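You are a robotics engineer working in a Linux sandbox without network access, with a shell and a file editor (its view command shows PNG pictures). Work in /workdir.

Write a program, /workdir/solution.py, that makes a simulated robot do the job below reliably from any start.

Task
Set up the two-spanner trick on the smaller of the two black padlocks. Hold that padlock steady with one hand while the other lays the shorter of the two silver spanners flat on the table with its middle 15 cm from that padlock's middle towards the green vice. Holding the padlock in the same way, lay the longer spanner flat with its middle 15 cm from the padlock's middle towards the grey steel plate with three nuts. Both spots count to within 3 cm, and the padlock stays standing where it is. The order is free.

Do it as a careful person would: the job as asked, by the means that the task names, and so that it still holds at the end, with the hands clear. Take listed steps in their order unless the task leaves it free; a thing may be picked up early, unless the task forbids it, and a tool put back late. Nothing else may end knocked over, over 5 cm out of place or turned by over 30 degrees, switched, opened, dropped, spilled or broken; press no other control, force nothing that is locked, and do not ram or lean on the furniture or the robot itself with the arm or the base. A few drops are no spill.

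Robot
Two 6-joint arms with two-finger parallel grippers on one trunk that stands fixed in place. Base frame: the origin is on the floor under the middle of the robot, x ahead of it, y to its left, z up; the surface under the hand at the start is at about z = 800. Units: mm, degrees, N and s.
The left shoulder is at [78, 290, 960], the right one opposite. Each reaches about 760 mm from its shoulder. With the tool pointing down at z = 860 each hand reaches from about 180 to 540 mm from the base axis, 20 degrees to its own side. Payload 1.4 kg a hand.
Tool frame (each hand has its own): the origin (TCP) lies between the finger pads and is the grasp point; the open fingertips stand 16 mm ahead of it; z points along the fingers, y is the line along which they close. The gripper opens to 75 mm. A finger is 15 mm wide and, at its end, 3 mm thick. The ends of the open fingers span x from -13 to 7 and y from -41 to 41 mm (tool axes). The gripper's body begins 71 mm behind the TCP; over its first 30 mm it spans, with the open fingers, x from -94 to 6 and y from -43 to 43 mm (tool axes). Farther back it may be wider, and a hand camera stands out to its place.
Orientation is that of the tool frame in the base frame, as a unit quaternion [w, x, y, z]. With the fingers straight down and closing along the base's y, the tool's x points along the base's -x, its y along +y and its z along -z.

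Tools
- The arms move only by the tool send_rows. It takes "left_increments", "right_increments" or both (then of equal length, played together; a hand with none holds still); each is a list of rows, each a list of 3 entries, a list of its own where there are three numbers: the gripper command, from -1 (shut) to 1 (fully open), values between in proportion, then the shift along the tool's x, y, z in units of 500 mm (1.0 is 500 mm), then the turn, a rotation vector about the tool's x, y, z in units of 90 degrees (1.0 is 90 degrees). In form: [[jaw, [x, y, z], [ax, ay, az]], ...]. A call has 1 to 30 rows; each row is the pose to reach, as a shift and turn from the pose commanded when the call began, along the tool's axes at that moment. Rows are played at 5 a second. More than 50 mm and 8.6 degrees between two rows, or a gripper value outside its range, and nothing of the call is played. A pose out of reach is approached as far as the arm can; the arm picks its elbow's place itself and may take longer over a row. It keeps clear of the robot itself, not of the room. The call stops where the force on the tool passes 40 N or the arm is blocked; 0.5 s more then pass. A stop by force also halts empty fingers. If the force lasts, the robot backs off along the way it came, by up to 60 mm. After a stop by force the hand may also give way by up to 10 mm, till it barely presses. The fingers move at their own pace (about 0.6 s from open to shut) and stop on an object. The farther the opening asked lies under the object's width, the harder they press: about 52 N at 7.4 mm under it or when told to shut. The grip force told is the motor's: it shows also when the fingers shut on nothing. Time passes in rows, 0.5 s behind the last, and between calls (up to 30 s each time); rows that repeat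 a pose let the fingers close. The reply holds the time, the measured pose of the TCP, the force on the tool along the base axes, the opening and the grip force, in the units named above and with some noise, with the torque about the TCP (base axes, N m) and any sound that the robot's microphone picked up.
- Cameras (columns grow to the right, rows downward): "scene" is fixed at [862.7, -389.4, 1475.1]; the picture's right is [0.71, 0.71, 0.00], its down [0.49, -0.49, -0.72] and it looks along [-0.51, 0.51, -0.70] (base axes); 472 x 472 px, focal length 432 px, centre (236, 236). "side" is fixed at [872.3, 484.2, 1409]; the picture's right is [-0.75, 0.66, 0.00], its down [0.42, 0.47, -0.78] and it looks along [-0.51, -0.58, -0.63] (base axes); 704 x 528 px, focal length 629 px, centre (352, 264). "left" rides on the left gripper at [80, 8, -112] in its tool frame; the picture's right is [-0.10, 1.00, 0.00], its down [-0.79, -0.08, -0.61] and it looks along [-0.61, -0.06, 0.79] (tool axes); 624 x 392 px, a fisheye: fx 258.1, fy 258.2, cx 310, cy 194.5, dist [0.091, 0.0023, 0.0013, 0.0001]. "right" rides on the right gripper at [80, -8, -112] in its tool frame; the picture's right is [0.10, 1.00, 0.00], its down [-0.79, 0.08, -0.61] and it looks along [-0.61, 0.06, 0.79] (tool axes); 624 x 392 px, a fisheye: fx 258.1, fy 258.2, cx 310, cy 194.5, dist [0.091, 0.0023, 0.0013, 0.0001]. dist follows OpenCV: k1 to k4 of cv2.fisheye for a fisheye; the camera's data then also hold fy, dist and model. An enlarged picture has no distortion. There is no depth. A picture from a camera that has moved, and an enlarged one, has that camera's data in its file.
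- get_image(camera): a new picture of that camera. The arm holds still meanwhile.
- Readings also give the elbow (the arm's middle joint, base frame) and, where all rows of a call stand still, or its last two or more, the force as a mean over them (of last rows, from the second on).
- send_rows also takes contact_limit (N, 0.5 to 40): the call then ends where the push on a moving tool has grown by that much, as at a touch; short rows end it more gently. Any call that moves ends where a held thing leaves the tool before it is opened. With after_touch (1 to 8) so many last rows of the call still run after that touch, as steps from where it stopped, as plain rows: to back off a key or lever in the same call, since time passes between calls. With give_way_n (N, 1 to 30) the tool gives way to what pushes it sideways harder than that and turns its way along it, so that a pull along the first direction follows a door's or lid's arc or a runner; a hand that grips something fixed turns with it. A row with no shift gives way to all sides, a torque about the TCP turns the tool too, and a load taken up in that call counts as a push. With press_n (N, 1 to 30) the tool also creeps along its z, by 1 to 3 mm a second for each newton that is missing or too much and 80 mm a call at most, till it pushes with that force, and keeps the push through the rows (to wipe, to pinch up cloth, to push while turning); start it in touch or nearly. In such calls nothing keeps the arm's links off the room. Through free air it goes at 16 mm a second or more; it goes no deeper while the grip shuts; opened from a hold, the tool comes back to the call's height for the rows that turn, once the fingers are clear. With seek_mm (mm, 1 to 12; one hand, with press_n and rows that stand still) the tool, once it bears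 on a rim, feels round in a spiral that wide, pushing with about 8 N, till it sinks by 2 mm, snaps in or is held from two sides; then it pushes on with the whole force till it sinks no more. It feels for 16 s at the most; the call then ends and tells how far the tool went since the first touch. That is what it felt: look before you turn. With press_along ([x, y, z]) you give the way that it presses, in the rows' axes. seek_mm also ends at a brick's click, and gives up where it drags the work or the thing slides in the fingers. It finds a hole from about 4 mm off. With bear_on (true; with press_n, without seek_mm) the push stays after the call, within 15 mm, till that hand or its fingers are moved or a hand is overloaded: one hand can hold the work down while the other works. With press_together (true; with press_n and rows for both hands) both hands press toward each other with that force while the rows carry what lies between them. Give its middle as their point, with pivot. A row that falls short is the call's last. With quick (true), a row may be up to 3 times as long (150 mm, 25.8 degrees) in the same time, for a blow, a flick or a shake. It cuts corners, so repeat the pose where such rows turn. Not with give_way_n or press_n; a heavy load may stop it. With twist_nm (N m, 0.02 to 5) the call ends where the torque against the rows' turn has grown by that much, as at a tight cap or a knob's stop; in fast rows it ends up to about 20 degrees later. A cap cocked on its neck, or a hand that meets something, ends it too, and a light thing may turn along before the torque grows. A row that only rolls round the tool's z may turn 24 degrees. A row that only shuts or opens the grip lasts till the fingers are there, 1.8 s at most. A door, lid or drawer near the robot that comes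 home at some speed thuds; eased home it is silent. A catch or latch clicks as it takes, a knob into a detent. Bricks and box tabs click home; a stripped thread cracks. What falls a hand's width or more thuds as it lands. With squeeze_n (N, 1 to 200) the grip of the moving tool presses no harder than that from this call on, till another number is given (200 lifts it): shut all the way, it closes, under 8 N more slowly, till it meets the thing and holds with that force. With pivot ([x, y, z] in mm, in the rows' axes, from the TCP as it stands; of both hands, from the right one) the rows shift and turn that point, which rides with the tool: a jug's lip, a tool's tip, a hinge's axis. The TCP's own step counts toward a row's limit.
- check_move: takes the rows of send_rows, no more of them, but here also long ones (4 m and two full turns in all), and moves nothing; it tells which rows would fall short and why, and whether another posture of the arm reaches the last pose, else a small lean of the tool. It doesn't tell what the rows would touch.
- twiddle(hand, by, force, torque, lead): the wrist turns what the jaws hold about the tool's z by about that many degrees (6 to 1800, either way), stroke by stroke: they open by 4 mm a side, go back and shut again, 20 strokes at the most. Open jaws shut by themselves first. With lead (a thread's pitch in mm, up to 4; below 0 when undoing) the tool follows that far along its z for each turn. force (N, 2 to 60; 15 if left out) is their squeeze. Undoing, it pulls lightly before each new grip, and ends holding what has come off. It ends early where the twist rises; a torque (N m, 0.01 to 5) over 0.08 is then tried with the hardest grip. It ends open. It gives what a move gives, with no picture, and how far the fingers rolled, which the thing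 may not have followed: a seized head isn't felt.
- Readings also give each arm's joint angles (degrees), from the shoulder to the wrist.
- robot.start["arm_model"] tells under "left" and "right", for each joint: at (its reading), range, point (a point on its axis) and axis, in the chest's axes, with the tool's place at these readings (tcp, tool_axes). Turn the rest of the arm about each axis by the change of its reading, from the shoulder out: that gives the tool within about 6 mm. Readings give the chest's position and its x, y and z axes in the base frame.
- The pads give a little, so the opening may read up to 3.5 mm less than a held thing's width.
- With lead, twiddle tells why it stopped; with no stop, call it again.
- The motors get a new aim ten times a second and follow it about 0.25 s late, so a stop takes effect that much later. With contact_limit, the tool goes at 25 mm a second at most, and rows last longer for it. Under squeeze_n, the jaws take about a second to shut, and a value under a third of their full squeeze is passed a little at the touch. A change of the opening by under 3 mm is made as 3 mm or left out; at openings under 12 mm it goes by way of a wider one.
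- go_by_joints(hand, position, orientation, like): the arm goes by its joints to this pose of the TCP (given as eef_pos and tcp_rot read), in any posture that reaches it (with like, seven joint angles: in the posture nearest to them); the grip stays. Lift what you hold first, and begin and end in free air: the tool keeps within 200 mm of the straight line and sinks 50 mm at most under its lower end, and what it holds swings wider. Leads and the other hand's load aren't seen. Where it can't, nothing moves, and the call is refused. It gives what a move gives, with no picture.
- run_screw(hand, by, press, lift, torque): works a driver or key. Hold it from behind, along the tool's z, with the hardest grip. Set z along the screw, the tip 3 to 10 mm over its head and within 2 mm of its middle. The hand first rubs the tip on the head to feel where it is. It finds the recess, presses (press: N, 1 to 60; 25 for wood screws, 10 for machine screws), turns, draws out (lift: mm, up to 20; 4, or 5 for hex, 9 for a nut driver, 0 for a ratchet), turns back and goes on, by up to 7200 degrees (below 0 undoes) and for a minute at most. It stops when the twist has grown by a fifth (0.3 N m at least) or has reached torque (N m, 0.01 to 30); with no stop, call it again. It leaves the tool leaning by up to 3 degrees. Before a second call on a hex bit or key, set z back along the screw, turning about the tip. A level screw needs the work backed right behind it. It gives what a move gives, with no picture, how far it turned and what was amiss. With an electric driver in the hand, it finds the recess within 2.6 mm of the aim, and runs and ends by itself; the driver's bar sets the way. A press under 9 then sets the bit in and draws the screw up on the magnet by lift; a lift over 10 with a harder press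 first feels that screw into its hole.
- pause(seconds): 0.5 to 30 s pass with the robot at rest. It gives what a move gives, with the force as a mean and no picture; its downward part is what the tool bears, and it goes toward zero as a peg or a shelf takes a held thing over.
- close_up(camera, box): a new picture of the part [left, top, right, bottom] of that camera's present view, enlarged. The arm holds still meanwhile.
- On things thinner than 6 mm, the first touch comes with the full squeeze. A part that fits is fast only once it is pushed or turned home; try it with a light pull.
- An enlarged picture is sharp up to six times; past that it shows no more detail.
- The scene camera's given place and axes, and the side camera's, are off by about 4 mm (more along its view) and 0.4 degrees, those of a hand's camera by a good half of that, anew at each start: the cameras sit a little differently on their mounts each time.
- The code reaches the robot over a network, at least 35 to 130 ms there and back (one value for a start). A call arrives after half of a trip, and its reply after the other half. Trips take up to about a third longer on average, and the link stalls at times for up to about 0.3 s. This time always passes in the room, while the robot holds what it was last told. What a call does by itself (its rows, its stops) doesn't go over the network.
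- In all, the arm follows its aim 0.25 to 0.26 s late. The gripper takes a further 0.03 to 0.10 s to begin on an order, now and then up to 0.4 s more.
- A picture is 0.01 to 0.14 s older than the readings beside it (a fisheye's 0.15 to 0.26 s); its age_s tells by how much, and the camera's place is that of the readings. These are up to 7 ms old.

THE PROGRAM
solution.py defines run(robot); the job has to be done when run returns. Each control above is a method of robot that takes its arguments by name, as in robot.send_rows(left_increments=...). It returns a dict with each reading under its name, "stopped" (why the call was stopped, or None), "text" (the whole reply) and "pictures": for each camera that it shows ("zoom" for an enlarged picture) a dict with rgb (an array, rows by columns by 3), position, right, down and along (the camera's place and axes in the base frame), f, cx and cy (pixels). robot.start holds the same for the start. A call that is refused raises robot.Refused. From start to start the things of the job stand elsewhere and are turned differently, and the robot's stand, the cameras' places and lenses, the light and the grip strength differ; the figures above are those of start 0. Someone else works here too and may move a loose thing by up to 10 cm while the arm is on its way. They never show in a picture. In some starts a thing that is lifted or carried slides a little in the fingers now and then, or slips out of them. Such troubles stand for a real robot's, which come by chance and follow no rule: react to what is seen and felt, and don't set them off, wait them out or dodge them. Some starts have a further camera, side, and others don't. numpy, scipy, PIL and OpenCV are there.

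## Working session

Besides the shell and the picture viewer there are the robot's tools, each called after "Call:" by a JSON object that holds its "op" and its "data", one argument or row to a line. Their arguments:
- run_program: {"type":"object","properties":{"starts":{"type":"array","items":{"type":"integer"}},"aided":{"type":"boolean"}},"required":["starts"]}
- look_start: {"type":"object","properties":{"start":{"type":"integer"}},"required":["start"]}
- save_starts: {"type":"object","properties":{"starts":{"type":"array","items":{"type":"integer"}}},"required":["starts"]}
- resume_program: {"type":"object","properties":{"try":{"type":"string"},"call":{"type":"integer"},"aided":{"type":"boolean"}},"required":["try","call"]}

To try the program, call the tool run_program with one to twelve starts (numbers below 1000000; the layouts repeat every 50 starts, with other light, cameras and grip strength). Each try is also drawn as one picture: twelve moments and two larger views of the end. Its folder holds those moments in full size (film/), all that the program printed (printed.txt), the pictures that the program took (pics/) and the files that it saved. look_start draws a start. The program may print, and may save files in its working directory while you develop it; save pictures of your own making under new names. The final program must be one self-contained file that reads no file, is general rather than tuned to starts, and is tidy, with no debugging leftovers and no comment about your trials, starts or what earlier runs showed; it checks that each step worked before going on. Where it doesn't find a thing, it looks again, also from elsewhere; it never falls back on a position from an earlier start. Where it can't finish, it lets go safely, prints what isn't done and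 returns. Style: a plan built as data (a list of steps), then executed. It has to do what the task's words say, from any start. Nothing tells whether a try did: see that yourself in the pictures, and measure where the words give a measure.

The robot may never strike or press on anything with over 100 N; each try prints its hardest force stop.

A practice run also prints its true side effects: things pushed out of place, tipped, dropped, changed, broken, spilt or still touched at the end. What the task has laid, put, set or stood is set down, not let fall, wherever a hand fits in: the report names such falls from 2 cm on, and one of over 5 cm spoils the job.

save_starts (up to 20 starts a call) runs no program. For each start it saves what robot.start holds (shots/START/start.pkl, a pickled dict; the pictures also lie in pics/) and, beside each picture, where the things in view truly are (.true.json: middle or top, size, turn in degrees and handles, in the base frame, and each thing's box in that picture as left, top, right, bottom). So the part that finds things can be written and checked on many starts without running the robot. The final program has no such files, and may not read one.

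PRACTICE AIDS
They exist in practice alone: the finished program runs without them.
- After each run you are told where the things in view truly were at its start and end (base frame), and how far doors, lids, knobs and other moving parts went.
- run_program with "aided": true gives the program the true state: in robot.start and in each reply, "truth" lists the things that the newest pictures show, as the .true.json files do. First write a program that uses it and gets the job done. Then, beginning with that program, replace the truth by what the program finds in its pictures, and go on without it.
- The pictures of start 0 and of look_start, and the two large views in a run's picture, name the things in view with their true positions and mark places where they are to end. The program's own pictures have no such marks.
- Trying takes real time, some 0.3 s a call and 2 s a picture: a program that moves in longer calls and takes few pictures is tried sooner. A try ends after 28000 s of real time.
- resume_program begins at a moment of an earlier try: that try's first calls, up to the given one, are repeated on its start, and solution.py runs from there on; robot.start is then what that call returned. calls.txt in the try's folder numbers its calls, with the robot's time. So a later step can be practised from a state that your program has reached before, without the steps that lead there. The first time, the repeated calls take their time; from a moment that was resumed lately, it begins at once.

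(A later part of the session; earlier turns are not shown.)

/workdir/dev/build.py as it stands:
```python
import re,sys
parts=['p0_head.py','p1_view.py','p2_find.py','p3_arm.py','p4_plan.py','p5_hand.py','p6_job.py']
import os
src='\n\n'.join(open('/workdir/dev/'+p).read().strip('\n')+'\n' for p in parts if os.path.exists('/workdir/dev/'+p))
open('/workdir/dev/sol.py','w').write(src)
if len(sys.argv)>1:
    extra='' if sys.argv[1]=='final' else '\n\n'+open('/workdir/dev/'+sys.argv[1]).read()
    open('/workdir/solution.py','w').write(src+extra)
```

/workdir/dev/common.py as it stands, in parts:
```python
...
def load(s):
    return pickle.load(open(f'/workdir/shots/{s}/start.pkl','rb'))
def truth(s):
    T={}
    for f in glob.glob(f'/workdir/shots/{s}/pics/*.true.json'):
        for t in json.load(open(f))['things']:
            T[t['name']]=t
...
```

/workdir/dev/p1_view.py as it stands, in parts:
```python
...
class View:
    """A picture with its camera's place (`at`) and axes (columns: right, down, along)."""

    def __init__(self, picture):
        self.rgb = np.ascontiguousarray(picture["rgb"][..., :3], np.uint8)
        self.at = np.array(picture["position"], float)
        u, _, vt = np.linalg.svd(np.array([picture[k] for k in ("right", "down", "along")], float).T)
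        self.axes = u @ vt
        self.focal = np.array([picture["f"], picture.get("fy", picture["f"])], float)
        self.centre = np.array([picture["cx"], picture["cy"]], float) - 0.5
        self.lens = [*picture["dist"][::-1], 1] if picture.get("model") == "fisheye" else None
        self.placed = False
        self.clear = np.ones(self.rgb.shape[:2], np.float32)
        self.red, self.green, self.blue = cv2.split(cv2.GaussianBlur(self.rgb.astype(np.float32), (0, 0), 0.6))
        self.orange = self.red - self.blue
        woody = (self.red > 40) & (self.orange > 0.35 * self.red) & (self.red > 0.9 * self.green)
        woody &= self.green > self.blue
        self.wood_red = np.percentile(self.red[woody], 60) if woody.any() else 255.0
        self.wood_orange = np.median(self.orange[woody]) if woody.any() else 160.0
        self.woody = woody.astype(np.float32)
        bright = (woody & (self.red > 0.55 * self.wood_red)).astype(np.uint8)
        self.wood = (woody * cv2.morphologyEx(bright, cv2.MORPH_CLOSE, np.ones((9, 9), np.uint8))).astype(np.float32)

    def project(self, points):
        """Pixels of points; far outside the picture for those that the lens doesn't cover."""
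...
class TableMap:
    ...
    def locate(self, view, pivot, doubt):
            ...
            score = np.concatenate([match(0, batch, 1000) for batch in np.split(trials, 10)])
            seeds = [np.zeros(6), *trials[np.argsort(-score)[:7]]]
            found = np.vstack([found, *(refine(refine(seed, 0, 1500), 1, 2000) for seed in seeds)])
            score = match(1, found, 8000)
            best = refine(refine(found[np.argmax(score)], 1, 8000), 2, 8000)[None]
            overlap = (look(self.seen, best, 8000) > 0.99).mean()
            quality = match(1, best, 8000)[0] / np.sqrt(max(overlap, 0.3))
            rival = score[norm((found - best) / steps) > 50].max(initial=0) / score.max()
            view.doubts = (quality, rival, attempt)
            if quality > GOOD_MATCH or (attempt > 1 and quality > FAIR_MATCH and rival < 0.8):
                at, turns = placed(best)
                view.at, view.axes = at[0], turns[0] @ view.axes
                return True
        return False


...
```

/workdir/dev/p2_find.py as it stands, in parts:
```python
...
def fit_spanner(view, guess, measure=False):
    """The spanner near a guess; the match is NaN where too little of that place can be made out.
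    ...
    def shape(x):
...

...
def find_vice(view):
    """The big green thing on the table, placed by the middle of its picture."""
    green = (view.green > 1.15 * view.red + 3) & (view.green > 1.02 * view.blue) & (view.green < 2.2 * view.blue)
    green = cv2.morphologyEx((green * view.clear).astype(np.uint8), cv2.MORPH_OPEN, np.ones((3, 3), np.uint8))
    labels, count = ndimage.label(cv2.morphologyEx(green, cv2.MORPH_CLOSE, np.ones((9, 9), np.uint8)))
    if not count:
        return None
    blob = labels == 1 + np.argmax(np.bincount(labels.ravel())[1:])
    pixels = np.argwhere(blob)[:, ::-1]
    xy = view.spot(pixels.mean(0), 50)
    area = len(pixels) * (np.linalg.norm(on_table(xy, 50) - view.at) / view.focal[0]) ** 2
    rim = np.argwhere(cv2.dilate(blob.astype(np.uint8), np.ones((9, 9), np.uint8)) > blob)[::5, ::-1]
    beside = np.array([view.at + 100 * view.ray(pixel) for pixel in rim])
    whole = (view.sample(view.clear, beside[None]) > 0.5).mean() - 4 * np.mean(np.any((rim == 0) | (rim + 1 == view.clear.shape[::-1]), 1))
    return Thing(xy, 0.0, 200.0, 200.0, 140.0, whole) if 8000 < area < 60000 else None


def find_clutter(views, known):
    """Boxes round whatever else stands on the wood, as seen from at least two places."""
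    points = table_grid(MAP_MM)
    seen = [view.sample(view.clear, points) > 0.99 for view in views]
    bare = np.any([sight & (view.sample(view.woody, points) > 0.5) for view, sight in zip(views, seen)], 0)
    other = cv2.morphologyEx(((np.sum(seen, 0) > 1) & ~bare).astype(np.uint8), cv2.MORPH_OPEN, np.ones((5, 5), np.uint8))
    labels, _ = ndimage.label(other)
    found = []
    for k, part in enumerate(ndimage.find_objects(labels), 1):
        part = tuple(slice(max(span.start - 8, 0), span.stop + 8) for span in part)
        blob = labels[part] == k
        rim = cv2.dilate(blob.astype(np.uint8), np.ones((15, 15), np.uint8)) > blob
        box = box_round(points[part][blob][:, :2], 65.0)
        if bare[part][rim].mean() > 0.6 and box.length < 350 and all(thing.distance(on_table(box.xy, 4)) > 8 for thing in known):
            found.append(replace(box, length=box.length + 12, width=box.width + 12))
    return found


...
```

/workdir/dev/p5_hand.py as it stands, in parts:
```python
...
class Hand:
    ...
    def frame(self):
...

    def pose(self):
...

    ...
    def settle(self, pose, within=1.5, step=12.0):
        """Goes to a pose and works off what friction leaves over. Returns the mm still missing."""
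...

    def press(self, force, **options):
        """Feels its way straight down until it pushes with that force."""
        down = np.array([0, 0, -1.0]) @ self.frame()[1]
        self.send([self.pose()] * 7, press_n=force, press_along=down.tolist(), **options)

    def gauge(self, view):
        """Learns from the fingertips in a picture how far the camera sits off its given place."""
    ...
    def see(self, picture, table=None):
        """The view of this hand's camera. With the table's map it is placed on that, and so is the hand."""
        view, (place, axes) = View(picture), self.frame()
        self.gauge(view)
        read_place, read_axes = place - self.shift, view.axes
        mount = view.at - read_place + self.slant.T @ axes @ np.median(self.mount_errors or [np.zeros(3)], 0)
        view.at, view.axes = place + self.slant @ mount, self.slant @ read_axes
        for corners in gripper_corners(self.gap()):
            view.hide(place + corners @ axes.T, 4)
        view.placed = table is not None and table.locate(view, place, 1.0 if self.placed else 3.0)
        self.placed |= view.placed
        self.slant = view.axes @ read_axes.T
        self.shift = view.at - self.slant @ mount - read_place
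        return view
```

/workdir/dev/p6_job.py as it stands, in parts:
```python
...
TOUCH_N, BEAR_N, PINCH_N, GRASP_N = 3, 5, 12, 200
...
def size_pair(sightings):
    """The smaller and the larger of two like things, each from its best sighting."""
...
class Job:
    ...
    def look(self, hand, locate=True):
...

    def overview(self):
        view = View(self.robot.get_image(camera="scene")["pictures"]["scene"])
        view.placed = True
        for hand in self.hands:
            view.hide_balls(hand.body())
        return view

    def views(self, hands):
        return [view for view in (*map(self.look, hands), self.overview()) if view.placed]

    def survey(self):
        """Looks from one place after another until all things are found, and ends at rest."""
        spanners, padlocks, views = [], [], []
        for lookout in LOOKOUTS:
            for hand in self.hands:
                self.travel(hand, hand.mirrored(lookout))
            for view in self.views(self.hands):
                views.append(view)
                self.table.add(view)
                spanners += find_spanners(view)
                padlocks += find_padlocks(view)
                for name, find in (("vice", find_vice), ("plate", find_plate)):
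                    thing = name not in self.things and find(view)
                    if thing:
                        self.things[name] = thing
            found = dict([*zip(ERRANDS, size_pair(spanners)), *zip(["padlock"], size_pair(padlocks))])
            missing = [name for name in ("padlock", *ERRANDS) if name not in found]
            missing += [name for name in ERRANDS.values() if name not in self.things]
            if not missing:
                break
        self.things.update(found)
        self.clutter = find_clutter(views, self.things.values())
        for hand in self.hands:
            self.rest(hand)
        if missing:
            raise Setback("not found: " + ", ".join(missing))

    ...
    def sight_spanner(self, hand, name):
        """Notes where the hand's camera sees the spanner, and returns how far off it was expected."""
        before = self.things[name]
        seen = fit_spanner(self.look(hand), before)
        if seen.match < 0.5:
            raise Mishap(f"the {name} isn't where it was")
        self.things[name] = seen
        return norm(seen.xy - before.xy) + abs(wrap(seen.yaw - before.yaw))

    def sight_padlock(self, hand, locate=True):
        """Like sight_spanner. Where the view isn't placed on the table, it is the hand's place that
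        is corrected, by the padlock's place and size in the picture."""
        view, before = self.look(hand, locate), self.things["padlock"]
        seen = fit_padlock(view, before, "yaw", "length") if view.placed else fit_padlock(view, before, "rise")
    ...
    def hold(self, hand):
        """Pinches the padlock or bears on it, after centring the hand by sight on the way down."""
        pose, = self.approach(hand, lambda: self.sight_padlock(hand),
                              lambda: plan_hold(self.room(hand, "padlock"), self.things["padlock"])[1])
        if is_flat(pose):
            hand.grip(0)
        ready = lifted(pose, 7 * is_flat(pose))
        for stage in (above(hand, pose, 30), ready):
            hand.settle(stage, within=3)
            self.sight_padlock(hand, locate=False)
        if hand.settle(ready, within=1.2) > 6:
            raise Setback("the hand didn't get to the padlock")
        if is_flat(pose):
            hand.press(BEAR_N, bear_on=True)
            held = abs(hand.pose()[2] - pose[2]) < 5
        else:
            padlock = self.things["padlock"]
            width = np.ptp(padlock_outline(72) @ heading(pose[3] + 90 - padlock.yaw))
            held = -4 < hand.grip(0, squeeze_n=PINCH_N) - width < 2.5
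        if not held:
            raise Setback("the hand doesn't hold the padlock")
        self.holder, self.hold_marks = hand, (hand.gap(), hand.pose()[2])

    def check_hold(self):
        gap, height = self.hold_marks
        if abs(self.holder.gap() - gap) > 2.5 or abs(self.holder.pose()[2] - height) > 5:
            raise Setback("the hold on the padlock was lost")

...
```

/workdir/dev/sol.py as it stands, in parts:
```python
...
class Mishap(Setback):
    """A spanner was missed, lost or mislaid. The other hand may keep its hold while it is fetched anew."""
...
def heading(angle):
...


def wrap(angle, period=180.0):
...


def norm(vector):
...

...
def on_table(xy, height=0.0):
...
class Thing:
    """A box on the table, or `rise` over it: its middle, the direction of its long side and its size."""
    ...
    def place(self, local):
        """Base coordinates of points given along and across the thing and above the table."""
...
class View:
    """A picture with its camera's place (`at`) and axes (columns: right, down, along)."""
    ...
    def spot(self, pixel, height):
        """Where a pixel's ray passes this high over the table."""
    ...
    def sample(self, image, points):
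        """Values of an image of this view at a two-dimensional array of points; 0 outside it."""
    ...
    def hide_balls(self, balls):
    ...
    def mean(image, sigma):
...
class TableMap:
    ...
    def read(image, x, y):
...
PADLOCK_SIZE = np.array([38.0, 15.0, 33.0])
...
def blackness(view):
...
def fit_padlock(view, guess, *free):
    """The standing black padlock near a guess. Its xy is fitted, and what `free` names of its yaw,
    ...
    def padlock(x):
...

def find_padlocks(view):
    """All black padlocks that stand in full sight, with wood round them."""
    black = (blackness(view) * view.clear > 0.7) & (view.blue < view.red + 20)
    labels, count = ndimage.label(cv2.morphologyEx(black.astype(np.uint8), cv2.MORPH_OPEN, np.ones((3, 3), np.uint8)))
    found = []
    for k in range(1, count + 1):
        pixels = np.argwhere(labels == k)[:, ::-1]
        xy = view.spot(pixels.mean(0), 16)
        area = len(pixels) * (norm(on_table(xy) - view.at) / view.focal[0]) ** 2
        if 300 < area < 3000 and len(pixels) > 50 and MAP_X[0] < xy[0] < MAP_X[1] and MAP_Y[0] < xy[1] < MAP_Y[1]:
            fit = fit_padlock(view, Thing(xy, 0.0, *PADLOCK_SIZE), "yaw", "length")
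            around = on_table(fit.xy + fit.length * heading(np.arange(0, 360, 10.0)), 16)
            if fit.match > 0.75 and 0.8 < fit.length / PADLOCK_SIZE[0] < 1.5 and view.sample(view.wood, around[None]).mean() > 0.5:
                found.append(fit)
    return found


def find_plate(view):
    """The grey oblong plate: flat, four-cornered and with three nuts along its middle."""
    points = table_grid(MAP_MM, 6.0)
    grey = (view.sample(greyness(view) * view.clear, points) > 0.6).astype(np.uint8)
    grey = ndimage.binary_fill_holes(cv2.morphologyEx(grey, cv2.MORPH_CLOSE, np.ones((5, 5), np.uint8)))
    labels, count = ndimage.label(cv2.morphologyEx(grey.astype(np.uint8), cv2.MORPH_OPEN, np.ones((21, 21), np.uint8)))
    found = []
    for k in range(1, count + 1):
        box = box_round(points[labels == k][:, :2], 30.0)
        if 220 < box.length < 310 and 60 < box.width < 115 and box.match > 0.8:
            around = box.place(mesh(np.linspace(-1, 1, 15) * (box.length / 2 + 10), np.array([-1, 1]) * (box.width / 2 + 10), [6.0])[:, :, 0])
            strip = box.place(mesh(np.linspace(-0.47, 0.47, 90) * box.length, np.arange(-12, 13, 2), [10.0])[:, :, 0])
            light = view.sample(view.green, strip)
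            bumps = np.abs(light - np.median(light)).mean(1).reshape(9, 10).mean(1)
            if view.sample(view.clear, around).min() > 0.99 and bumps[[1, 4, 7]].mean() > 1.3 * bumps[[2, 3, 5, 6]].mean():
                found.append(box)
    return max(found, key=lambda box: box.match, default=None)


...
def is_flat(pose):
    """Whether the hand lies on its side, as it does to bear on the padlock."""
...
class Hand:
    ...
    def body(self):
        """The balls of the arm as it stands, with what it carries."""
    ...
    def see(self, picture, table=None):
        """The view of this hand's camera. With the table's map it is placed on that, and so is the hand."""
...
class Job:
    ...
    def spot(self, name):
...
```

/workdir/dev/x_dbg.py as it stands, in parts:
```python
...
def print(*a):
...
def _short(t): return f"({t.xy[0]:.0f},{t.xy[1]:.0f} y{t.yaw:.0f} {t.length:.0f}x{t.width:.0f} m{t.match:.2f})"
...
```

View /workdir/dev/o.jpg

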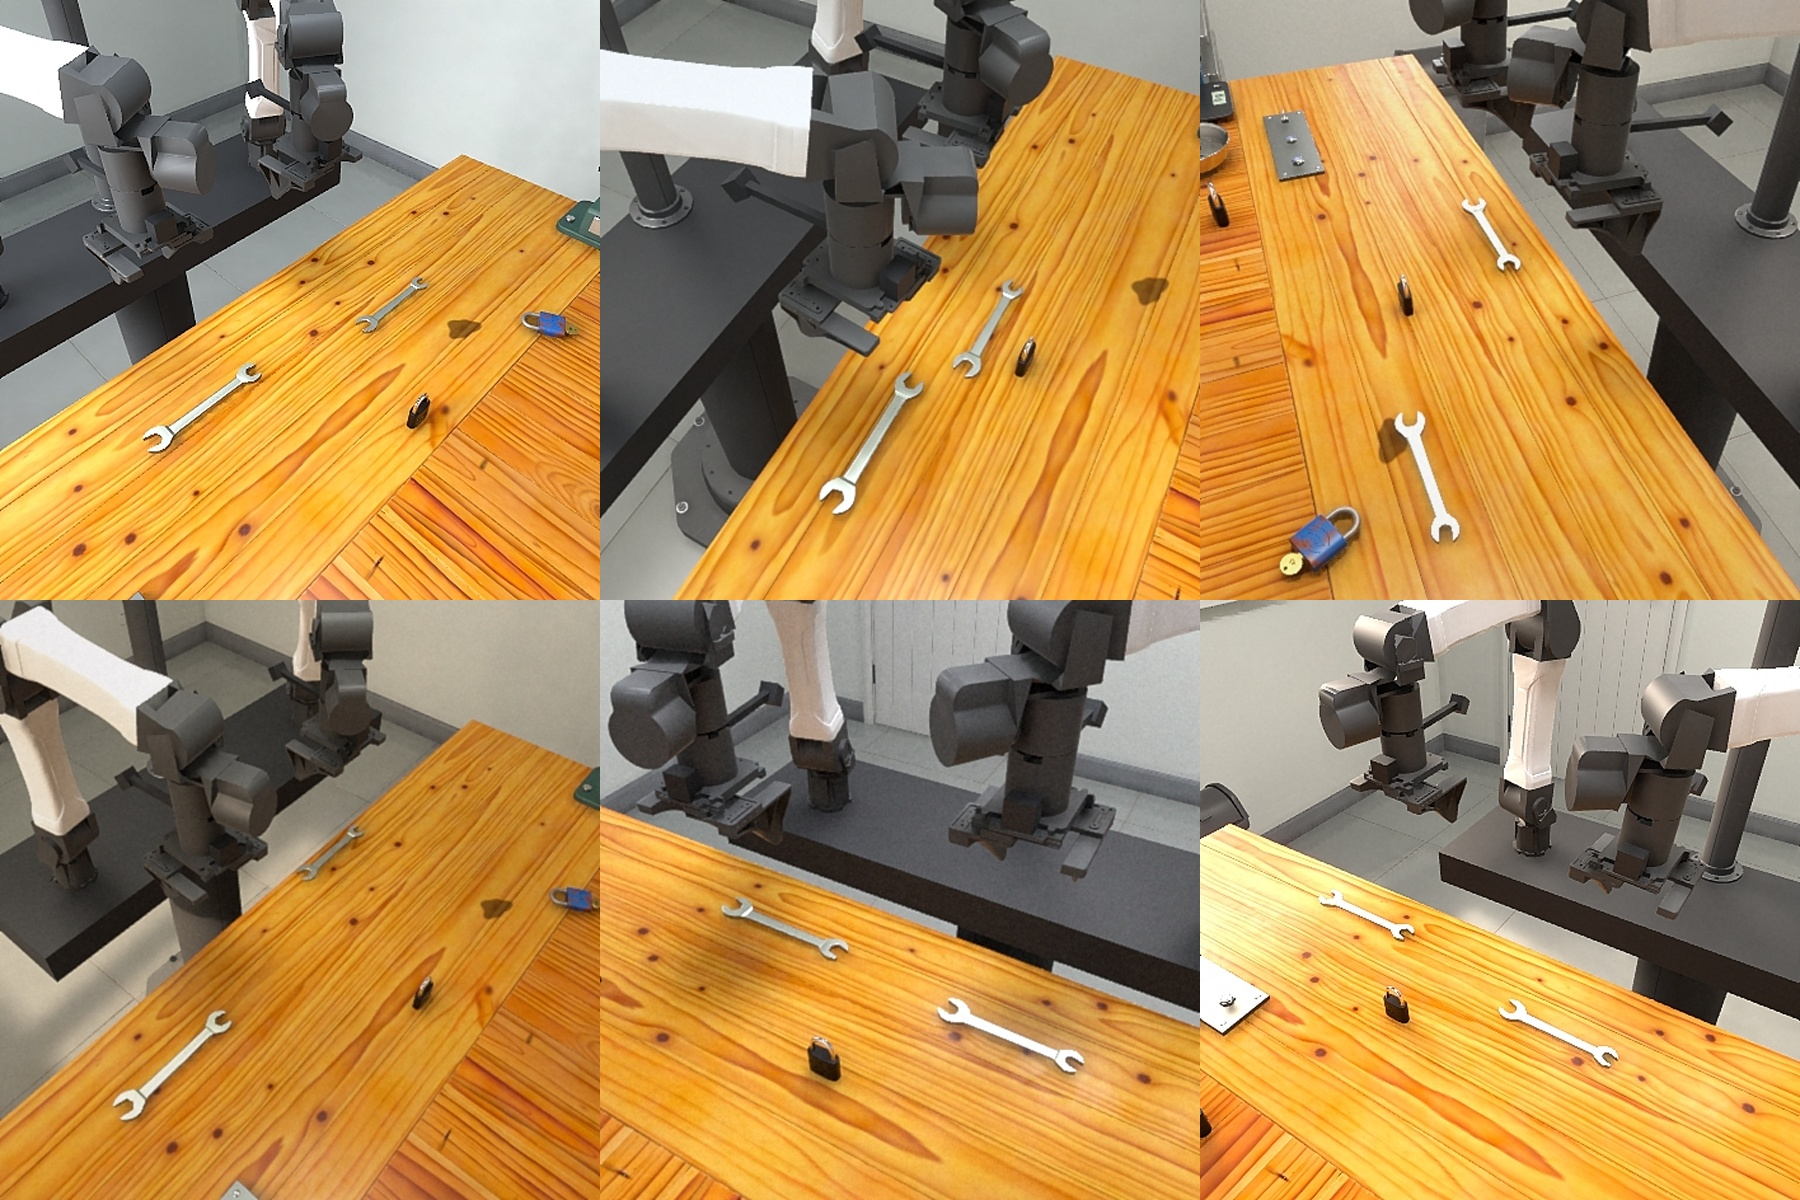

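```bash
cd /workdir/dev && mkdir -p bak2 && cp p*.py bak2/ && python3 - <<'E'
import re
def sub(f,a,b):
    s=open(f).read(); assert s.count(a)==1,(f,a,s.count(a)); open(f,'w').write(s.replace(a,b))
s=open('p2_find.py').read()
a=s.index('def find_padlocks(view):'); b=s.index('def find_plate(view):')
s=s[:a]+'''def wood_round(view, xy):
    """The share of bare wood round a padlock's place."""
    return view.sample(view.wood, on_table(xy + 42 * heading(np.arange(0, 360, 10.0)), 16)[None]).mean()


def find_black_spots(view):
    """The places of all black things on the wood that are about as big as a padlock."""
    black = (blackness(view) * view.clear > 0.7) & (view.blue < view.red + 20)
    labels, count = ndimage.label(cv2.morphologyEx(black.astype(np.uint8), cv2.MORPH_OPEN, np.ones((3, 3), np.uint8)))
    found = []
    for k in range(1, count + 1):
        pixels = np.argwhere(labels == k)[:, ::-1]
        xy = view.spot(pixels.mean(0), 16)
        area = len(pixels) * (norm(on_table(xy) - view.at) / view.focal[0]) ** 2
        if 200 < area < 3000 and len(pixels) > 30 and wood_round(view, xy) > 0.5:
            found.append(xy)
    return found


def measure_padlock(view, xy):
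    """The padlock at a black spot, if it is one."""
    fit = fit_padlock(view, Thing(xy, 0.0, *PADLOCK_SIZE), "yaw", "length")
    return fit if fit.match > 0.85 and 0.8 < fit.length / PADLOCK_SIZE[0] < 1.5 else None


'''+s[b:]
s=s.replace('''def wood_round(view, xy):
    """The share of bare wood round a padlock's place."""
    return view.sample(view.wood, on_table(xy + 42 * heading(np.arange(0, 360, 10.0)), 16)[None]).mean()


''','').replace('''        if 200 < area < 3000 and len(pixels) > 30 and wood_round(view, xy) > 0.5:
''','''        around = on_table(xy + 42 * heading(np.arange(0, 360, 10.0)), 16)
        if 200 < area < 3000 and len(pixels) > 30 and view.sample(view.wood, around[None]).mean() > 0.5:
''')
open('p2_find.py','w').write(s)
E
python3 build.py
cat > t_pad.py <<'E'
from common import load,truth
from sol import *
import pickle,sys
np.set_printoptions(precision=0,suppress=True,linewidth=170)
class R: 
    def __init__(s,d): s.start=d
for s in range(int(sys.argv[1]),50,2):
    d=load(s);T=truth(s); tb=np.array(T['wooden table top']['top'][:2])
    j=Job(R(d))
    views={'scene':View(d['pictures']['scene'])}
    for h in j.hands:
        v=h.see(d['pictures'][h.name],j.table)
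        if v.placed: views[h.name]=v
        views['scene'].hide_balls(h.body())
    ref={'p':T['small padlock']['centre'][:2],'b':tb+[38,-235]}
    line=[]
    for c,v in views.items():
        for xy in find_black_spots(v):
            k=min('pb',key=lambda k:norm(xy-ref[k]))
            if norm(xy-ref[k])>35: k=str((xy-tb).round().astype(int))
            line.append(f'{c[0]}:{k}')
    print(s,' '.join(line),flush=True)
E
(python3 t_pad.py 0 > a0.txt & python3 t_pad.py 1 > a1.txt; wait); sort -n a0.txt a1.txt
```

```text
0 s:p l:[  28 -362]
1 s:p l:b l:[  84 -366]
2 s:p l:p l:[  33 -375] r:p r:[-37 359]
3 s:p r:[-30 354]
4 s:p l:[-204  794] l:p r:p
5 s:p l:[-204  781] r:p r:[-38 369]
6 s:p r:p r:[-23 354]
7 s:p l:[-264  792] r:p
8 s:p s:b l:p r:p
9 s:p l:p l:b l:[  87 -360] r:p r:[-42 372]
10 s:[-41 373] s:p l:[  59 -365] l:[  60 -265] r:p
11 s:p l:[-172  812] l:p l:b r:p
12 s:[ -82 -344] s:[  24 -441] s:p s:b r:p r:[-35 362]
13 s:p
14 s:p r:[-42 359]
15 s:[ 105 -395] s:b s:p s:[-15 404]
16 s:p s:[  9 386] l:p l:b r:p
17 s:[-118  661] s:p l:[-470  336]
18 s:p r:[-39 357]
19 s:p l:p r:p r:[-33 375]
20 s:b s:p l:b l:[  79 -361] r:[-38 359] r:[   6 -428]
21 s:p s:b l:b r:p
22 s:p l:[  54 -379] r:[-295  140] r:[-50 357]
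23 s:[-41 378] s:p l:p
24 s:p l:[-256  770]
25 s:b s:p s:[-12 417] r:p
26 s:p l:p r:p
27 s:[ 23 369] s:p s:b l:[-201  780] r:[-23 356]
28 s:[-41 367] s:p s:b l:[-209  778] l:p l:[  70 -356] r:[-183  364]
29 s:p l:b l:[  84 -367] r:[  18 -383] r:[  58 -459] r:[-46 368]
30 s:p s:[-122 -318] l:p l:[  31 -374] r:p r:[-154 -554] r:[-136 -345]
31 s:p
32 s:p l:[-481  189] r:[-41 361]
33 s:p l:b
34 s:p l:b l:[  61 -357]
35 s:p l:p r:p r:[-44 372]
36 s:p s:b l:[  64 -260] l:[  83 -345] r:[-40 373]
37 s:p l:[-461  -91]
38 s:p l:[  73 -368]
39 s:b s:p
40 s:p l:b r:[-48 374]
41 s:p l:[  54 -360] l:b r:[-182  767]
42 s:p s:[ 12 387] r:p
43 s:p r:[-39 361]
44 s:[-35 372] s:p s:b l:[  65 -352] r:[-51 377]
45 s:p l:[-375 -442] l:[  75 -365] r:[-460  -12] r:[-461  137] r:p
46 s:p s:b r:p
47 s:p l:[-273  792] r:p
48 s:p s:b r:p r:[-136 -538] r:[-118 -345]
49 s:p l:p l:b l:[  90 -356] r:p r:[-45 379]
```

```bash
cd /workdir && grep -n -B12 -A3 "hold the padlock\|didn't get" runs/012_start62/dbg.txt | cut -c1-190 | head -70; grep -n "^\[.*hold " runs/012_start*/dbg.txt
```

```text
69-[173s #96] carry right [ 516.8 -413.9  835.2   34.4   13.8   -1. ] gap 14.9 59.6
70-      settle left [ 0.2  0.2 -2.1 -0.3  0.1 -0.1]
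71-[181s #100]    look left True 0.71 [ 1.8  1.6 -0.1] [  0.4  -8.2 -10.3] at [ 544.4 -277.3  917.9   48.     5.7  -72.8]
72-[181s #100]     sight padlock 3.3 (548,-285 y-87 38x15 m0.97) [  0.4  -8.2 -10.3]
73-[181s #100]   approach left [[545.5, -288.9, 864.8, 50.7, -0.0, -72.3]]
74-      settle left [-0.8  0.2 -1.3 -0.4  1.1  1. ]
75-[187s #104]    look left False 0.00 [ 1.8  1.6 -0.1] [  0.4  -8.2 -10.3] at [ 539.  -281.7  893.6   50.3    1.1  -71.2]
76-[187s #104]     sight padlock 1.2 (548,-285 y-87 38x15 m0.97) [ -0.8  -8.1 -10.6]
77-      settle left [-1.3 -1.5  0.3  0.8 -1.1 -0.4]
78-[190s #107]    look left False 0.00 [ 1.8  1.6 -0.1] [ -0.8  -8.1 -10.6] at [ 543.9 -290.7  872.9   51.6   -1.3  -72.8]
79-[190s #107]     sight padlock 2.2 (548,-285 y-87 38x15 m0.97) [ -1.9  -9.7 -11.7]
80-      settle left [ 0.8 -0.   1.6  0.   0.1 -0.4]
81:Setback: the hand doesn't hold the padlock
82-      settle right [ 1.6 -0.6  3.3  0.1  0.3 -0.5]
83-[206s #119] release right [ 503.1 -409.8  895.    34.6   14.5   -2. ] gap 37.8 0.0
84-[206s #119] release right [ 503.1 -409.8  895.    34.6   14.5   -2. ] gap 37.8 0.0
--
94-[237s #132] plan ['hold:l', 'take:r', 'carry:r', 'lay:r', 'rest:r', 'release:l', 'rest:l']
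95-      settle left [-0.5  0.1  2.6  1.  -0.9 -0.2]
96-[249s #136]    look left True 0.75 [ 1.9  1.6 -0.1] [  0.6  -8.6 -10.1] at [ 544.  -276.6  923.3   48.3    5.7  -72.5]
97-[249s #136]     sight padlock 3.2 (548,-285 y-88 38x15 m0.95) [  0.6  -8.6 -10.1]
98-[249s #136]   approach left [[545.3, -288.9, 864.8, 50.7, -0.0, -72.2]]
99-      settle left [-1.3  0.2 -2.1 -0.7  1.1  0.6]
100-[256s #140]    look left False 0.00 [ 1.9  1.6 -0.1] [  0.6  -8.6 -10.1] at [ 538.7 -281.5  892.9   50.     1.1  -71.7]
101-[256s #140]     sight padlock 2.3 (548,-285 y-88 38x15 m0.95) [ -1.5  -9.5 -10.5]
102-      settle left [ 0.7  0.2  0.   0.8 -0.8 -0.4]
103-[259s #144]    look left False 0.00 [ 1.9  1.6 -0.1] [ -1.5  -9.5 -10.5] at [ 546.  -288.6  871.7   51.5   -0.8  -72.6]
104-[259s #144]     sight padlock 1.7 (548,-285 y-88 38x15 m0.95) [ -1.6 -10.8 -11.7]
105-      settle left [ 0.4 -0.2 -0.6 -0.3  0.6  0.2]
106:Setback: the hand doesn't hold the padlock
107-      settle left [ 0.8  0.3  0.9  0.5 -0.5 -0.1]
108-[270s #152] release left [ 534.9 -274.9  945.    51.1   -0.3  -73.5] gap 0.0 46.1
109-[270s #152] release left [ 534.9 -274.9  945.    51.1   -0.3  -73.5] gap 0.0 46.1
runs/012_start57/dbg.txt:24:[79s #34] hold right [ 571.4 -215.5  826.9    1.    23.9   -0.3] gap 37.8 9.2
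runs/012_start57/dbg.txt:140:[388s #186] hold left [ 577.3 -220.4  859.9   45.8   -0.1  -73.2] gap 0.0 39.4
runs/012_start62/dbg.txt:18:[49s #25] hold right [ 544.9 -284.8  832.3   -2.6   24.9   -0. ] gap 37.8 9.6
runs/012_start62/dbg.txt:129:[324s #181] hold left [ 547.2 -290.1  868.    51.4   -0.7  -73. ] gap 0.0 45.4
```

```bash
cd /workdir/dev && python3 - <<'E'
def sub(f,a,b):
    s=open(f).read(); assert s.count(a)==1,(f,a,s.count(a)); open(f,'w').write(s.replace(a,b))
sub('p1_view.py','''    """A picture with its camera's place (`at`) and axes (columns: right, down, along)."""

    def __init__(self, picture):
''','''    """A picture with its camera's place (`at`) and axes (columns: right, down, along)."""

    def __init__(self, picture, camera="scene"):
        self.camera = camera
''')
sub('p1_view.py','''        self.axes = u @ vt
''','''        self.axes = self.given_axes = u @ vt
''')
sub('p1_view.py','''        self.placed = False
''','''        self.placed = camera == "scene"
''')
sub('p1_view.py','''            view.doubts = (quality, rival, attempt)
''','')
sub('p5_hand.py','''        view, (place, axes) = View(picture), self.frame()
        self.gauge(view)
        read_place, read_axes = place - self.shift, view.axes
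''','''        view, (place, axes) = View(picture, self.name), self.frame()
        self.gauge(view)
        read_place = place - self.shift
''')
sub('p5_hand.py','self.slant @ read_axes\n','self.slant @ view.given_axes\n')
sub('p5_hand.py','view.axes @ read_axes.T','view.axes @ view.given_axes.T')
sub('p5_hand.py','''    def press(self, force, **options):''','''    def press(self, force, seconds=2.4, **options):''')
sub('p5_hand.py','[self.pose()] * 7, press_n','[self.pose()] * round(5 * seconds), press_n')
sub('p2_find.py','box.length < 350 and all','20 < box.length < 350 and all')
sub('p2_find.py','''    xy = view.spot(pixels.mean(0), 50)
    area = len(pixels) * (np.linalg.norm(on_table(xy, 50) - view.at)''','''    xy = view.spot(pixels.mean(0), 75)
    area = len(pixels) * (norm(on_table(xy, 75) - view.at)''')
sub('p6_job.py','''        view.placed = True
''','')
sub('p6_job.py','''    def views(self, hands):
''','''    def close_up(self, view, xy):
        """An enlarged view of a place, from the camera that has just taken that view."""
        middle = view.project(on_table(xy, 20))
        half = 70 * view.focal[0] / norm(on_table(xy) - view.at)
        box = np.clip([middle - half, middle + half], 0, view.clear.shape[::-1]).astype(int).ravel().tolist()
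        zoom = View(self.robot.close_up(camera=view.camera, box=box)["pictures"]["zoom"], view.camera)
        zoom.at, zoom.axes = view.at, view.axes @ view.given_axes.T @ zoom.axes
        return zoom

    def views(self, hands):
''')
sub('p6_job.py','''                padlocks += find_padlocks(view)
                for name, find in (("vice", find_vice), ("plate", find_plate)):
                    thing = name not in self.things and find(view)
                    if thing:
                        self.things[name] = thing
''','''                for xy in find_black_spots(view):
                    if all(norm(xy - padlock.xy) > 30 for padlock in padlocks):
                        padlocks += filter(None, [measure_padlock(self.close_up(view, xy), xy)])
                for name, thing in (("vice", find_vice(view)), ("plate", find_plate(view))):
                    if thing and (name not in self.things or thing.match > self.things[name].match):
                        self.things[name] = thing
''')
sub('p6_job.py','''find_clutter(views, self.things.values())
''','''find_clutter(views, self.things.values()) + size_pair(padlocks)[1:]
''')
sub('p6_job.py','''        """Notes where the hand's camera sees the spanner, and returns how far off it was expected."""
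        before = self.things[name]
        seen = fit_spanner(self.look(hand), before)
        if seen.match < 0.5:
            raise Mishap(f"the {name} isn't where it was")
        self.things[name] = seen
        return norm(seen.xy - before.xy) + abs(wrap(seen.yaw - before.yaw))
''','''        """Notes where the hand's camera sees the spanner, and returns how far off it was expected.
        Where glare hides it, the last sight stands."""
        before = self.things[name]
        seen = fit_spanner(self.look(hand), before)
        change = norm(seen.xy - before.xy) + abs(wrap(seen.yaw - before.yaw))
        if seen.match > 0.5:
            self.things[name] = seen
            return change
        if np.isnan(seen.match) and change < 20:
            return 0.0
        raise Mishap(f"the {name} isn't where it was")
''')
sub('p6_job.py','''        if hand.settle(ready, within=1.2) > 6:''','''        if hand.settle(ready, within=3 if is_flat(pose) else 1.2) > 6:''')
sub('p6_job.py','''            hand.press(BEAR_N, bear_on=True)
            held = abs(hand.pose()[2] - pose[2]) < 5
''','''            hand.press(BEAR_N, seconds=5, bear_on=True)
            self.sight_padlock(hand, locate=False)
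            held = -7 < hand.pose()[2] - pose[2] < 4
''')
sub('p6_job.py','abs(self.holder.pose()[2] - height) > 5','abs(self.holder.pose()[2] - height) > 8')
sub('x_dbg.py','''f'{v.placed} {getattr(v,"doubts",[0])[0]:.2f}\'''','''v.placed''')
sub('x_dbg.py','''_run = run
''','''_mp = measure_padlock
def measure_padlock(view, xy):
    f = fit_padlock(view, Thing(xy, 0.0, *PADLOCK_SIZE), "yaw", "length"); print('    zoom', view.camera, xy, _short(f), f'{f.length:.1f}', view.rgb.shape)
    return f if f.match > 0.85 and 0.8 < f.length / PADLOCK_SIZE[0] < 1.5 else None
_run = run
''')
E
python3 build.py x_dbg.py && python3 -c "import sys; sys.path.insert(0,'..'); import solution"; grep -n "find_padlocks" *.py | head
```

```text
t_find.py:9:        v=View(d['pictures'][c]); t=time.time(); S=find_spanners(v); t1=time.time()-t; P=find_padlocks(v); t2=time.time()-t-t1
t_pad2.py:21:            for p in find_padlocks(v):
```

Call:
{"op": "run_program", "data": {
  "starts": [68,96,82,75]
}}

```text
start 68: the program ran to its end; ended at 264 s after 173 calls; force stops 0; side effects: none; picture: runs/013_start68/film.png
truly, at the start (base frame, mm): small padlock middle [502.0, 37.0, 816.0], turned -90.0 degrees; seventeen millimetre spanner middle [438.0, 71.0, 803.0], turned -90.0 degrees; wooden table top top [725.0, -50.0, 800.0], turned -90.0 degrees; nineteen millimetre spanner middle [385.0, -146.0, 804.0], turned -90.0 degrees; small padlock shackle middle [502.0, 38.0, 844.0], slid to 0.1 (shut 0.0, open 8.0)
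truly, at the end (base frame, mm): small padlock middle [502.0, 41.0, 816.0], turned -90.0 degrees; seventeen millimetre spanner middle [528.0, 181.0, 803.0], turned -86.0 degrees; wooden table top top [725.0, -50.0, 800.0], turned -90.0 degrees; nineteen millimetre spanner middle [536.0, -109.0, 804.0], turned -95.0 degrees; small padlock shackle middle [502.0, 42.0, 844.0], slid to 0.1 (shut 0.0, open 8.0); large lock nut middle [620.0, -405.0, 813.0], turned -90.0 degrees; small lock nut middle [620.0, -490.0, 812.0], turned -90.0 degrees; blue padlock shackle middle [682.0, 329.0, 809.0], slid to 0.1 (shut 0.0, open 9.0)
truly, parts that move: small padlock shackle slides from 0 (shut) to 8 (open) mm: 0.1 at the start, 0.1 to 0.1 on the way, 0.1 at the end; blue padlock shackle slides from 0 (shut) to 9 (open) mm: 0.1 at the start, 0.1 to 0.1 on the way, 0.1 at the end; big padlock shackle slides from 0 (shut) to 11 (open) mm: 0.1 at the start, 0.1 to 0.1 on the way, 0.1 at the end
Setback: the long spanner isn't where it was
Setback: the spanner slipped out of the right hand
Both spanners lie on their spots.

start 96: the program ran to its end; ended at 285 s after 161 calls; force stops 0; side effects: none; picture: runs/013_start96/film.png
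truly, at the start (base frame, mm): small padlock middle [568.0, -216.0, 816.0], turned -90.0 degrees; seventeen millimetre spanner middle [352.0, 41.0, 803.0], turned -90.0 degrees; wooden table top top [675.0, -150.0, 800.0], turned -90.0 degrees; nineteen millimetre spanner middle [278.0, -350.0, 804.0], turned -90.0 degrees; small padlock shackle middle [568.0, -215.0, 844.0], slid to 0.1 (shut 0.0, open 8.0); large lock nut middle [570.0, -505.0, 813.0], turned -90.0 degrees; small lock nut middle [570.0, -590.0, 812.0], turned -90.0 degrees; big padlock shackle middle [712.0, -384.0, 852.0], slid to 0.1 (shut 0.0, open 11.0); big padlock middle [713.0, -385.0, 819.0], turned -82.0 degrees
truly, at the end (base frame, mm): small padlock middle [563.0, -214.0, 816.0], turned -90.0 degrees; seventeen millimetre spanner middle [573.0, -72.0, 803.0], turned -38.0 degrees; wooden table top top [675.0, -150.0, 800.0], turned -90.0 degrees; nineteen millimetre spanner middle [568.0, -358.0, 804.0], turned -48.0 degrees; small padlock shackle middle [563.0, -213.0, 844.0], slid to 0.1 (shut 0.0, open 8.0); blue padlock shackle middle [632.0, 229.0, 809.0], slid to 0.1 (shut 0.0, open 9.0); large lock nut middle [570.0, -505.0, 813.0], turned -90.0 degrees; blue padlock middle [662.0, 242.0, 809.0], turned -65.0 degrees; blue padlock key middle [681.0, 250.0, 809.0], turned -65.0 degrees; small lock nut middle [570.0, -590.0, 812.0], turned -90.0 degrees; big padlock shackle middle [712.0, -384.0, 852.0], slid to 0.1 (shut 0.0, open 11.0)
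truly, parts that move: small padlock shackle slides from 0 (shut) to 8 (open) mm: 0.1 at the start, 0.1 to 0.1 on the way, 0.1 at the end; big padlock shackle slides from 0 (shut) to 11 (open) mm: 0.1 at the start, 0.1 to 0.1 on the way, 0.1 at the end; blue padlock shackle slides from 0 (shut) to 9 (open) mm: 0.1 at the start, 0.1 to 0.1 on the way, 0.1 at the end; vice jaw slides from 0 (shut) to 80 (open) mm: -0 at the start, -0 to -0 on the way, -0 at the end
Both spanners lie on their spots.

start 82: the program ran to its end; ended at 239 s after 145 calls; force stops 0; side effects: none; picture: runs/013_start82/film.png
truly, at the start (base frame, mm): small padlock middle [613.0, -99.0, 816.0], turned -90.0 degrees; seventeen millimetre spanner middle [313.0, 63.0, 803.0], turned -90.0 degrees; wooden table top top [725.0, -150.0, 800.0], turned -90.0 degrees; nineteen millimetre spanner middle [406.0, -408.0, 804.0], turned -90.0 degrees; small padlock shackle middle [613.0, -98.0, 844.0], slid to 0.1 (shut 0.0, open 8.0); large lock nut middle [620.0, -505.0, 813.0], turned -90.0 degrees; vice jaw middle [670.0, 620.0, 870.0], slid to -0.0 (shut 0.0, open 80.0)
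truly, at the end (base frame, mm): small padlock middle [610.0, -98.0, 816.0], turned -90.0 degrees; seventeen millimetre spanner middle [617.0, 50.0, 803.0], turned -44.0 degrees; wooden table top top [725.0, -150.0, 800.0], turned -90.0 degrees; nineteen millimetre spanner middle [616.0, -250.0, 804.0], turned -30.0 degrees; small padlock shackle middle [610.0, -97.0, 844.0], slid to 0.1 (shut 0.0, open 8.0); large lock nut middle [620.0, -505.0, 813.0], turned -90.0 degrees; blue padlock shackle middle [682.0, 229.0, 809.0], slid to 0.1 (shut 0.0, open 9.0)
truly, parts that move: small padlock shackle slides from 0 (shut) to 8 (open) mm: 0.1 at the start, 0.1 to 0.1 on the way, 0.1 at the end; vice jaw slides from 0 (shut) to 80 (open) mm: -0 at the start, -0 to -0 on the way, -0 at the end; blue padlock shackle slides from 0 (shut) to 9 (open) mm: 0.1 at the start, 0.1 to 0.1 on the way, 0.1 at the end; big padlock shackle slides from 0 (shut) to 11 (open) mm: 0.1 at the start, 0.1 to 0.1 on the way, 0.1 at the end
Both spanners lie on their spots.

start 75: the program ran to its end; ended at 280 s after 167 calls; force stops 0; side effects: none; picture: runs/013_start75/film.png
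truly, at the start (base frame, mm): small padlock middle [487.0, -72.0, 816.0], turned -90.0 degrees; seventeen millimetre spanner middle [537.0, 199.0, 803.0], turned -90.0 degrees; wooden table top top [675.0, -150.0, 800.0], turned -90.0 degrees; nineteen millimetre spanner middle [318.0, -188.0, 804.0], turned -90.0 degrees; small padlock shackle middle [487.0, -71.0, 844.0], slid to 0.1 (shut 0.0, open 8.0); blue padlock shackle middle [632.0, 229.0, 809.0], slid to 0.1 (shut 0.0, open 9.0); blue padlock middle [662.0, 242.0, 809.0], turned -65.0 degrees
truly, at the end (base frame, mm): small padlock middle [488.0, -70.0, 816.0], turned -90.0 degrees; seventeen millimetre spanner middle [508.0, 72.0, 803.0], turned -89.0 degrees; wooden table top top [675.0, -150.0, 800.0], turned -90.0 degrees; nineteen millimetre spanner middle [512.0, -218.0, 804.0], turned -95.0 degrees; small padlock shackle middle [488.0, -70.0, 844.0], slid to 0.1 (shut 0.0, open 8.0); large lock nut middle [570.0, -505.0, 813.0], turned -90.0 degrees; blue padlock shackle middle [632.0, 229.0, 809.0], slid to 0.1 (shut 0.0, open 9.0); blue padlock middle [662.0, 242.0, 809.0], turned -65.0 degrees; blue padlock key middle [681.0, 250.0, 809.0], turned -65.0 degrees; small lock nut middle [570.0, -590.0, 812.0], turned -90.0 degrees
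truly, parts that move: small padlock shackle slides from 0 (shut) to 8 (open) mm: 0.1 at the start, 0.1 to 0.1 on the way, 0.1 at the end; blue padlock shackle slides from 0 (shut) to 9 (open) mm: 0.1 at the start, 0.1 to 0.1 on the way, 0.1 at the end; vice jaw slides from 0 (shut) to 80 (open) mm: -0 at the start, -0 to -0 on the way, -0 at the end; big padlock shackle slides from 0 (shut) to 11 (open) mm: 0.1 at the start, 0.1 to 0.1 on the way, 0.1 at the end; green padlock shackle slides from 0 (shut) to 8 (open) mm: 0.1 at the start, 0.1 to 0.1 on the way, 0.1 at the end; hasp turns from 0 (shut) to 175 (open) degrees: 0 at the start, 0 to 0 on the way, 0 at the end
Both spanners lie on their spots.
```

```bash
cd /workdir && ls runs/013_start68 runs/013_start68/film | head -40; grep -h "zoom" runs/013*/dbg.txt | cut -c1-110 | head -60; cat runs/013_start68/printed.txt
```

```text
runs/013_start68:
calls.txt
dbg.txt
film
film.png
log.pkl
pics
printed.txt
solution.py

runs/013_start68/film:
00_0s.png
01_13s.png
02_41s.png
03_62s.png
04_78s.png
05_95s.png
06_116s.png
07_142s.png
08_168s.png
09_198s.png
10_233s.png
11_264s.png
    zoom left [267.6 375.9] (268,383 y-73 21x8 m0.32) 21.3 (624, 624, 3)
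    zoom left [270.5 306.8] (274,313 y37 -0x-0 m0.00) -0.0 (624, 624, 3)
    zoom left [498.8  36.5] (501,41 y-89 38x15 m1.00) 38.0 (624, 624, 3)
    zoom left [ 767.3 -285.5] (762,-279 y-87 45x18 m0.99) 44.6 (624, 624, 3)
    zoom right [ 586.2 -581.8] (594,-563 y51 53x21 m0.63) 53.0 (624, 624, 3)
    zoom right [ 604.7 -372.2] (576,-392 y56 63x25 m0.56) 63.3 (624, 624, 3)
    zoom left [265.7 370.3] (266,377 y-77 26x10 m0.31) 26.1 (624, 624, 3)
    zoom left [498.9  42.2] (500,43 y-89 38x15 m1.00) 38.1 (624, 624, 3)
    zoom left [ 767.3 -283.8] (762,-279 y-87 45x18 m0.99) 44.8 (624, 624, 3)
    zoom right [ 586.5 -582.8] (596,-564 y47 54x21 m0.62) 54.1 (624, 624, 3)
    zoom right [ 604.2 -375.7] (582,-394 y65 62x25 m0.49) 62.1 (624, 624, 3)
    zoom right [691.8 318.6] (698,333 y-45 36x14 m0.48) 35.8 (624, 624, 3)
    zoom left [266.6 374. ] (267,380 y-77 25x10 m0.32) 24.6 (624, 624, 3)
    zoom left [498.2  40.4] (501,45 y-89 38x15 m0.95) 38.1 (624, 624, 3)
    zoom left [ 767.9 -284.8] (763,-280 y-87 45x18 m0.99) 44.8 (624, 624, 3)
    zoom right [ 589.4 -575.9] (594,-557 y67 56x22 m0.62) 56.4 (624, 624, 3)
    zoom right [ 604.2 -371.2] (576,-392 y53 63x25 m0.55) 63.5 (624, 624, 3)
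    zoom left [484.8 -69.9] (485,-71 y-90 38x15 m1.00) 37.9 (624, 624, 3)
    zoom left [ 716.6 -392.8] (710,-385 y-87 45x18 m0.98) 44.8 (624, 624, 3)
    zoom scene [632.8 231.6] (670,234 y31 47x19 m0.00) 47.2 (472, 472, 3)
    zoom left [636.9 230.9] (649,247 y-80 42x16 m0.62) 41.5 (624, 624, 3)
    zoom right [524.5 132.2] (529,141 y79 21x8 m0.49) 21.0 (624, 624, 3)
    zoom right [635.5 218. ] (643,220 y-22 42x17 m0.59) 42.2 (624, 624, 3)
    zoom scene [633.1 231.8] (670,234 y31 47x19 m0.00) 47.2 (472, 472, 3)
    zoom left [485.6 -68.8] (486,-69 y-89 38x15 m1.00) 37.9 (624, 624, 3)
    zoom left [ 715.3 -390.5] (710,-385 y-87 45x18 m0.98) 44.7 (624, 624, 3)
    zoom right [641.4 212.4] (641,220 y-23 40x16 m0.54) 40.3 (624, 624, 3)
    zoom left [486.7 -70.9] (486,-70 y-89 38x15 m0.99) 38.0 (624, 624, 3)
    zoom left [629.4 232.7] (642,248 y64 42x16 m0.54) 41.5 (624, 624, 3)
    zoom left [ 715.6 -391.2] (711,-385 y-87 45x18 m0.98) 44.9 (624, 624, 3)
    zoom right [634.7 217.7] (642,221 y-19 40x16 m0.52) 39.9 (624, 624, 3)
    zoom left [637.8 231.3] (649,247 y-79 42x16 m0.63) 41.7 (624, 624, 3)
    zoom left [ 839.2 -625. ] (841,-643 y2 27x11 m0.46) 26.8 (624, 624, 3)
    zoom right [634.5 221.2] (643,221 y-15 41x16 m0.59) 41.4 (624, 624, 3)
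    zoom left [557.7 628.1] (572,635 y25 9x3 m0.25) 8.8 (624, 624, 3)
    zoom left [611.9 -97.6] (612,-98 y-89 38x15 m0.99) 37.5 (624, 624, 3)
    zoom left [ 765.3 -387.4] (759,-380 y-87 44x17 m0.98) 44.2 (624, 624, 3)
    zoom left [684.6 227.4] (695,246 y-86 41x16 m0.64) 40.7 (624, 624, 3)
    zoom left [611.6 -97.7] (611,-98 y-90 38x15 m0.99) 37.5 (624, 624, 3)
    zoom left [677.1 229.1] (692,247 y66 40x16 m0.62) 40.2 (624, 624, 3)
    zoom left [ 765.9 -386.7] (760,-380 y-88 44x17 m0.97) 44.2 (624, 624, 3)
    zoom left [560.2 631.6] (574,635 y69 8x3 m0.35) 7.8 (624, 624, 3)
    zoom left [607.8 -96.4] (609,-96 y-90 38x15 m0.99) 37.5 (624, 624, 3)
    zoom left [ 765.3 -386.3] (760,-381 y-88 44x17 m0.97) 44.2 (624, 624, 3)
    zoom left [ 555.5 -222.2] (556,-224 y90 39x15 m0.98) 38.5 (624, 624, 3)
    zoom left [ 709.5 -402.4] (704,-396 y-87 46x18 m0.97) 45.6 (624, 624, 3)
    zoom left [ 752.8 -519.7] (779,-546 y8 22x8 m0.58) 21.5 (624, 624, 3)
    zoom right [623.3 223.9] (640,232 y-50 35x14 m0.49) 35.2 (624, 624, 3)
    zoom left [624.2 229.3] (636,250 y-84 44x17 m0.67) 43.8 (624, 624, 3)
    zoom left [ 735.1 -514.7] (758,-536 y20 18x7 m0.56) 18.1 (624, 624, 3)
    zoom left [907.4 244.5] (916,228 y-81 68x27 m0.84) 67.6 (624, 624, 3)
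    zoom left [912.8 318. ] (931,323 y36 1x1 m0.00) 1.4 (624, 624, 3)
    zoom right [624.5 220.8] (640,231 y-45 37x15 m0.56) 37.1 (624, 624, 3)
    zoom left [ 553.6 -219.7] (554,-221 y-90 38x15 m0.98) 38.4 (624, 624, 3)
    zoom left [616.4 235.5] (630,249 y62 42x17 m0.61) 42.4 (624, 624, 3)
    zoom left [ 708.6 -399.9] (702,-393 y-87 45x18 m0.97) 45.4 (624, 624, 3)
    zoom left [ 737.4 -512.2] (776,-539 y17 22x9 m0.54) 22.3 (624, 624, 3)
    zoom right [629.5 214. ] (638,233 y-51 36x14 m0.50) 35.7 (624, 624, 3)
    zoom left [ 551.1 -219.8] (551,-220 y-90 38x15 m0.98) 38.4 (624, 624, 3)
    zoom left [ 710.1 -403. ] (702,-393 y-87 45x18 m0.97) 45.4 (624, 624, 3)
Setback: the long spanner isn't where it was
Setback: the spanner slipped out of the right hand
Both spanners lie on their spots.
```

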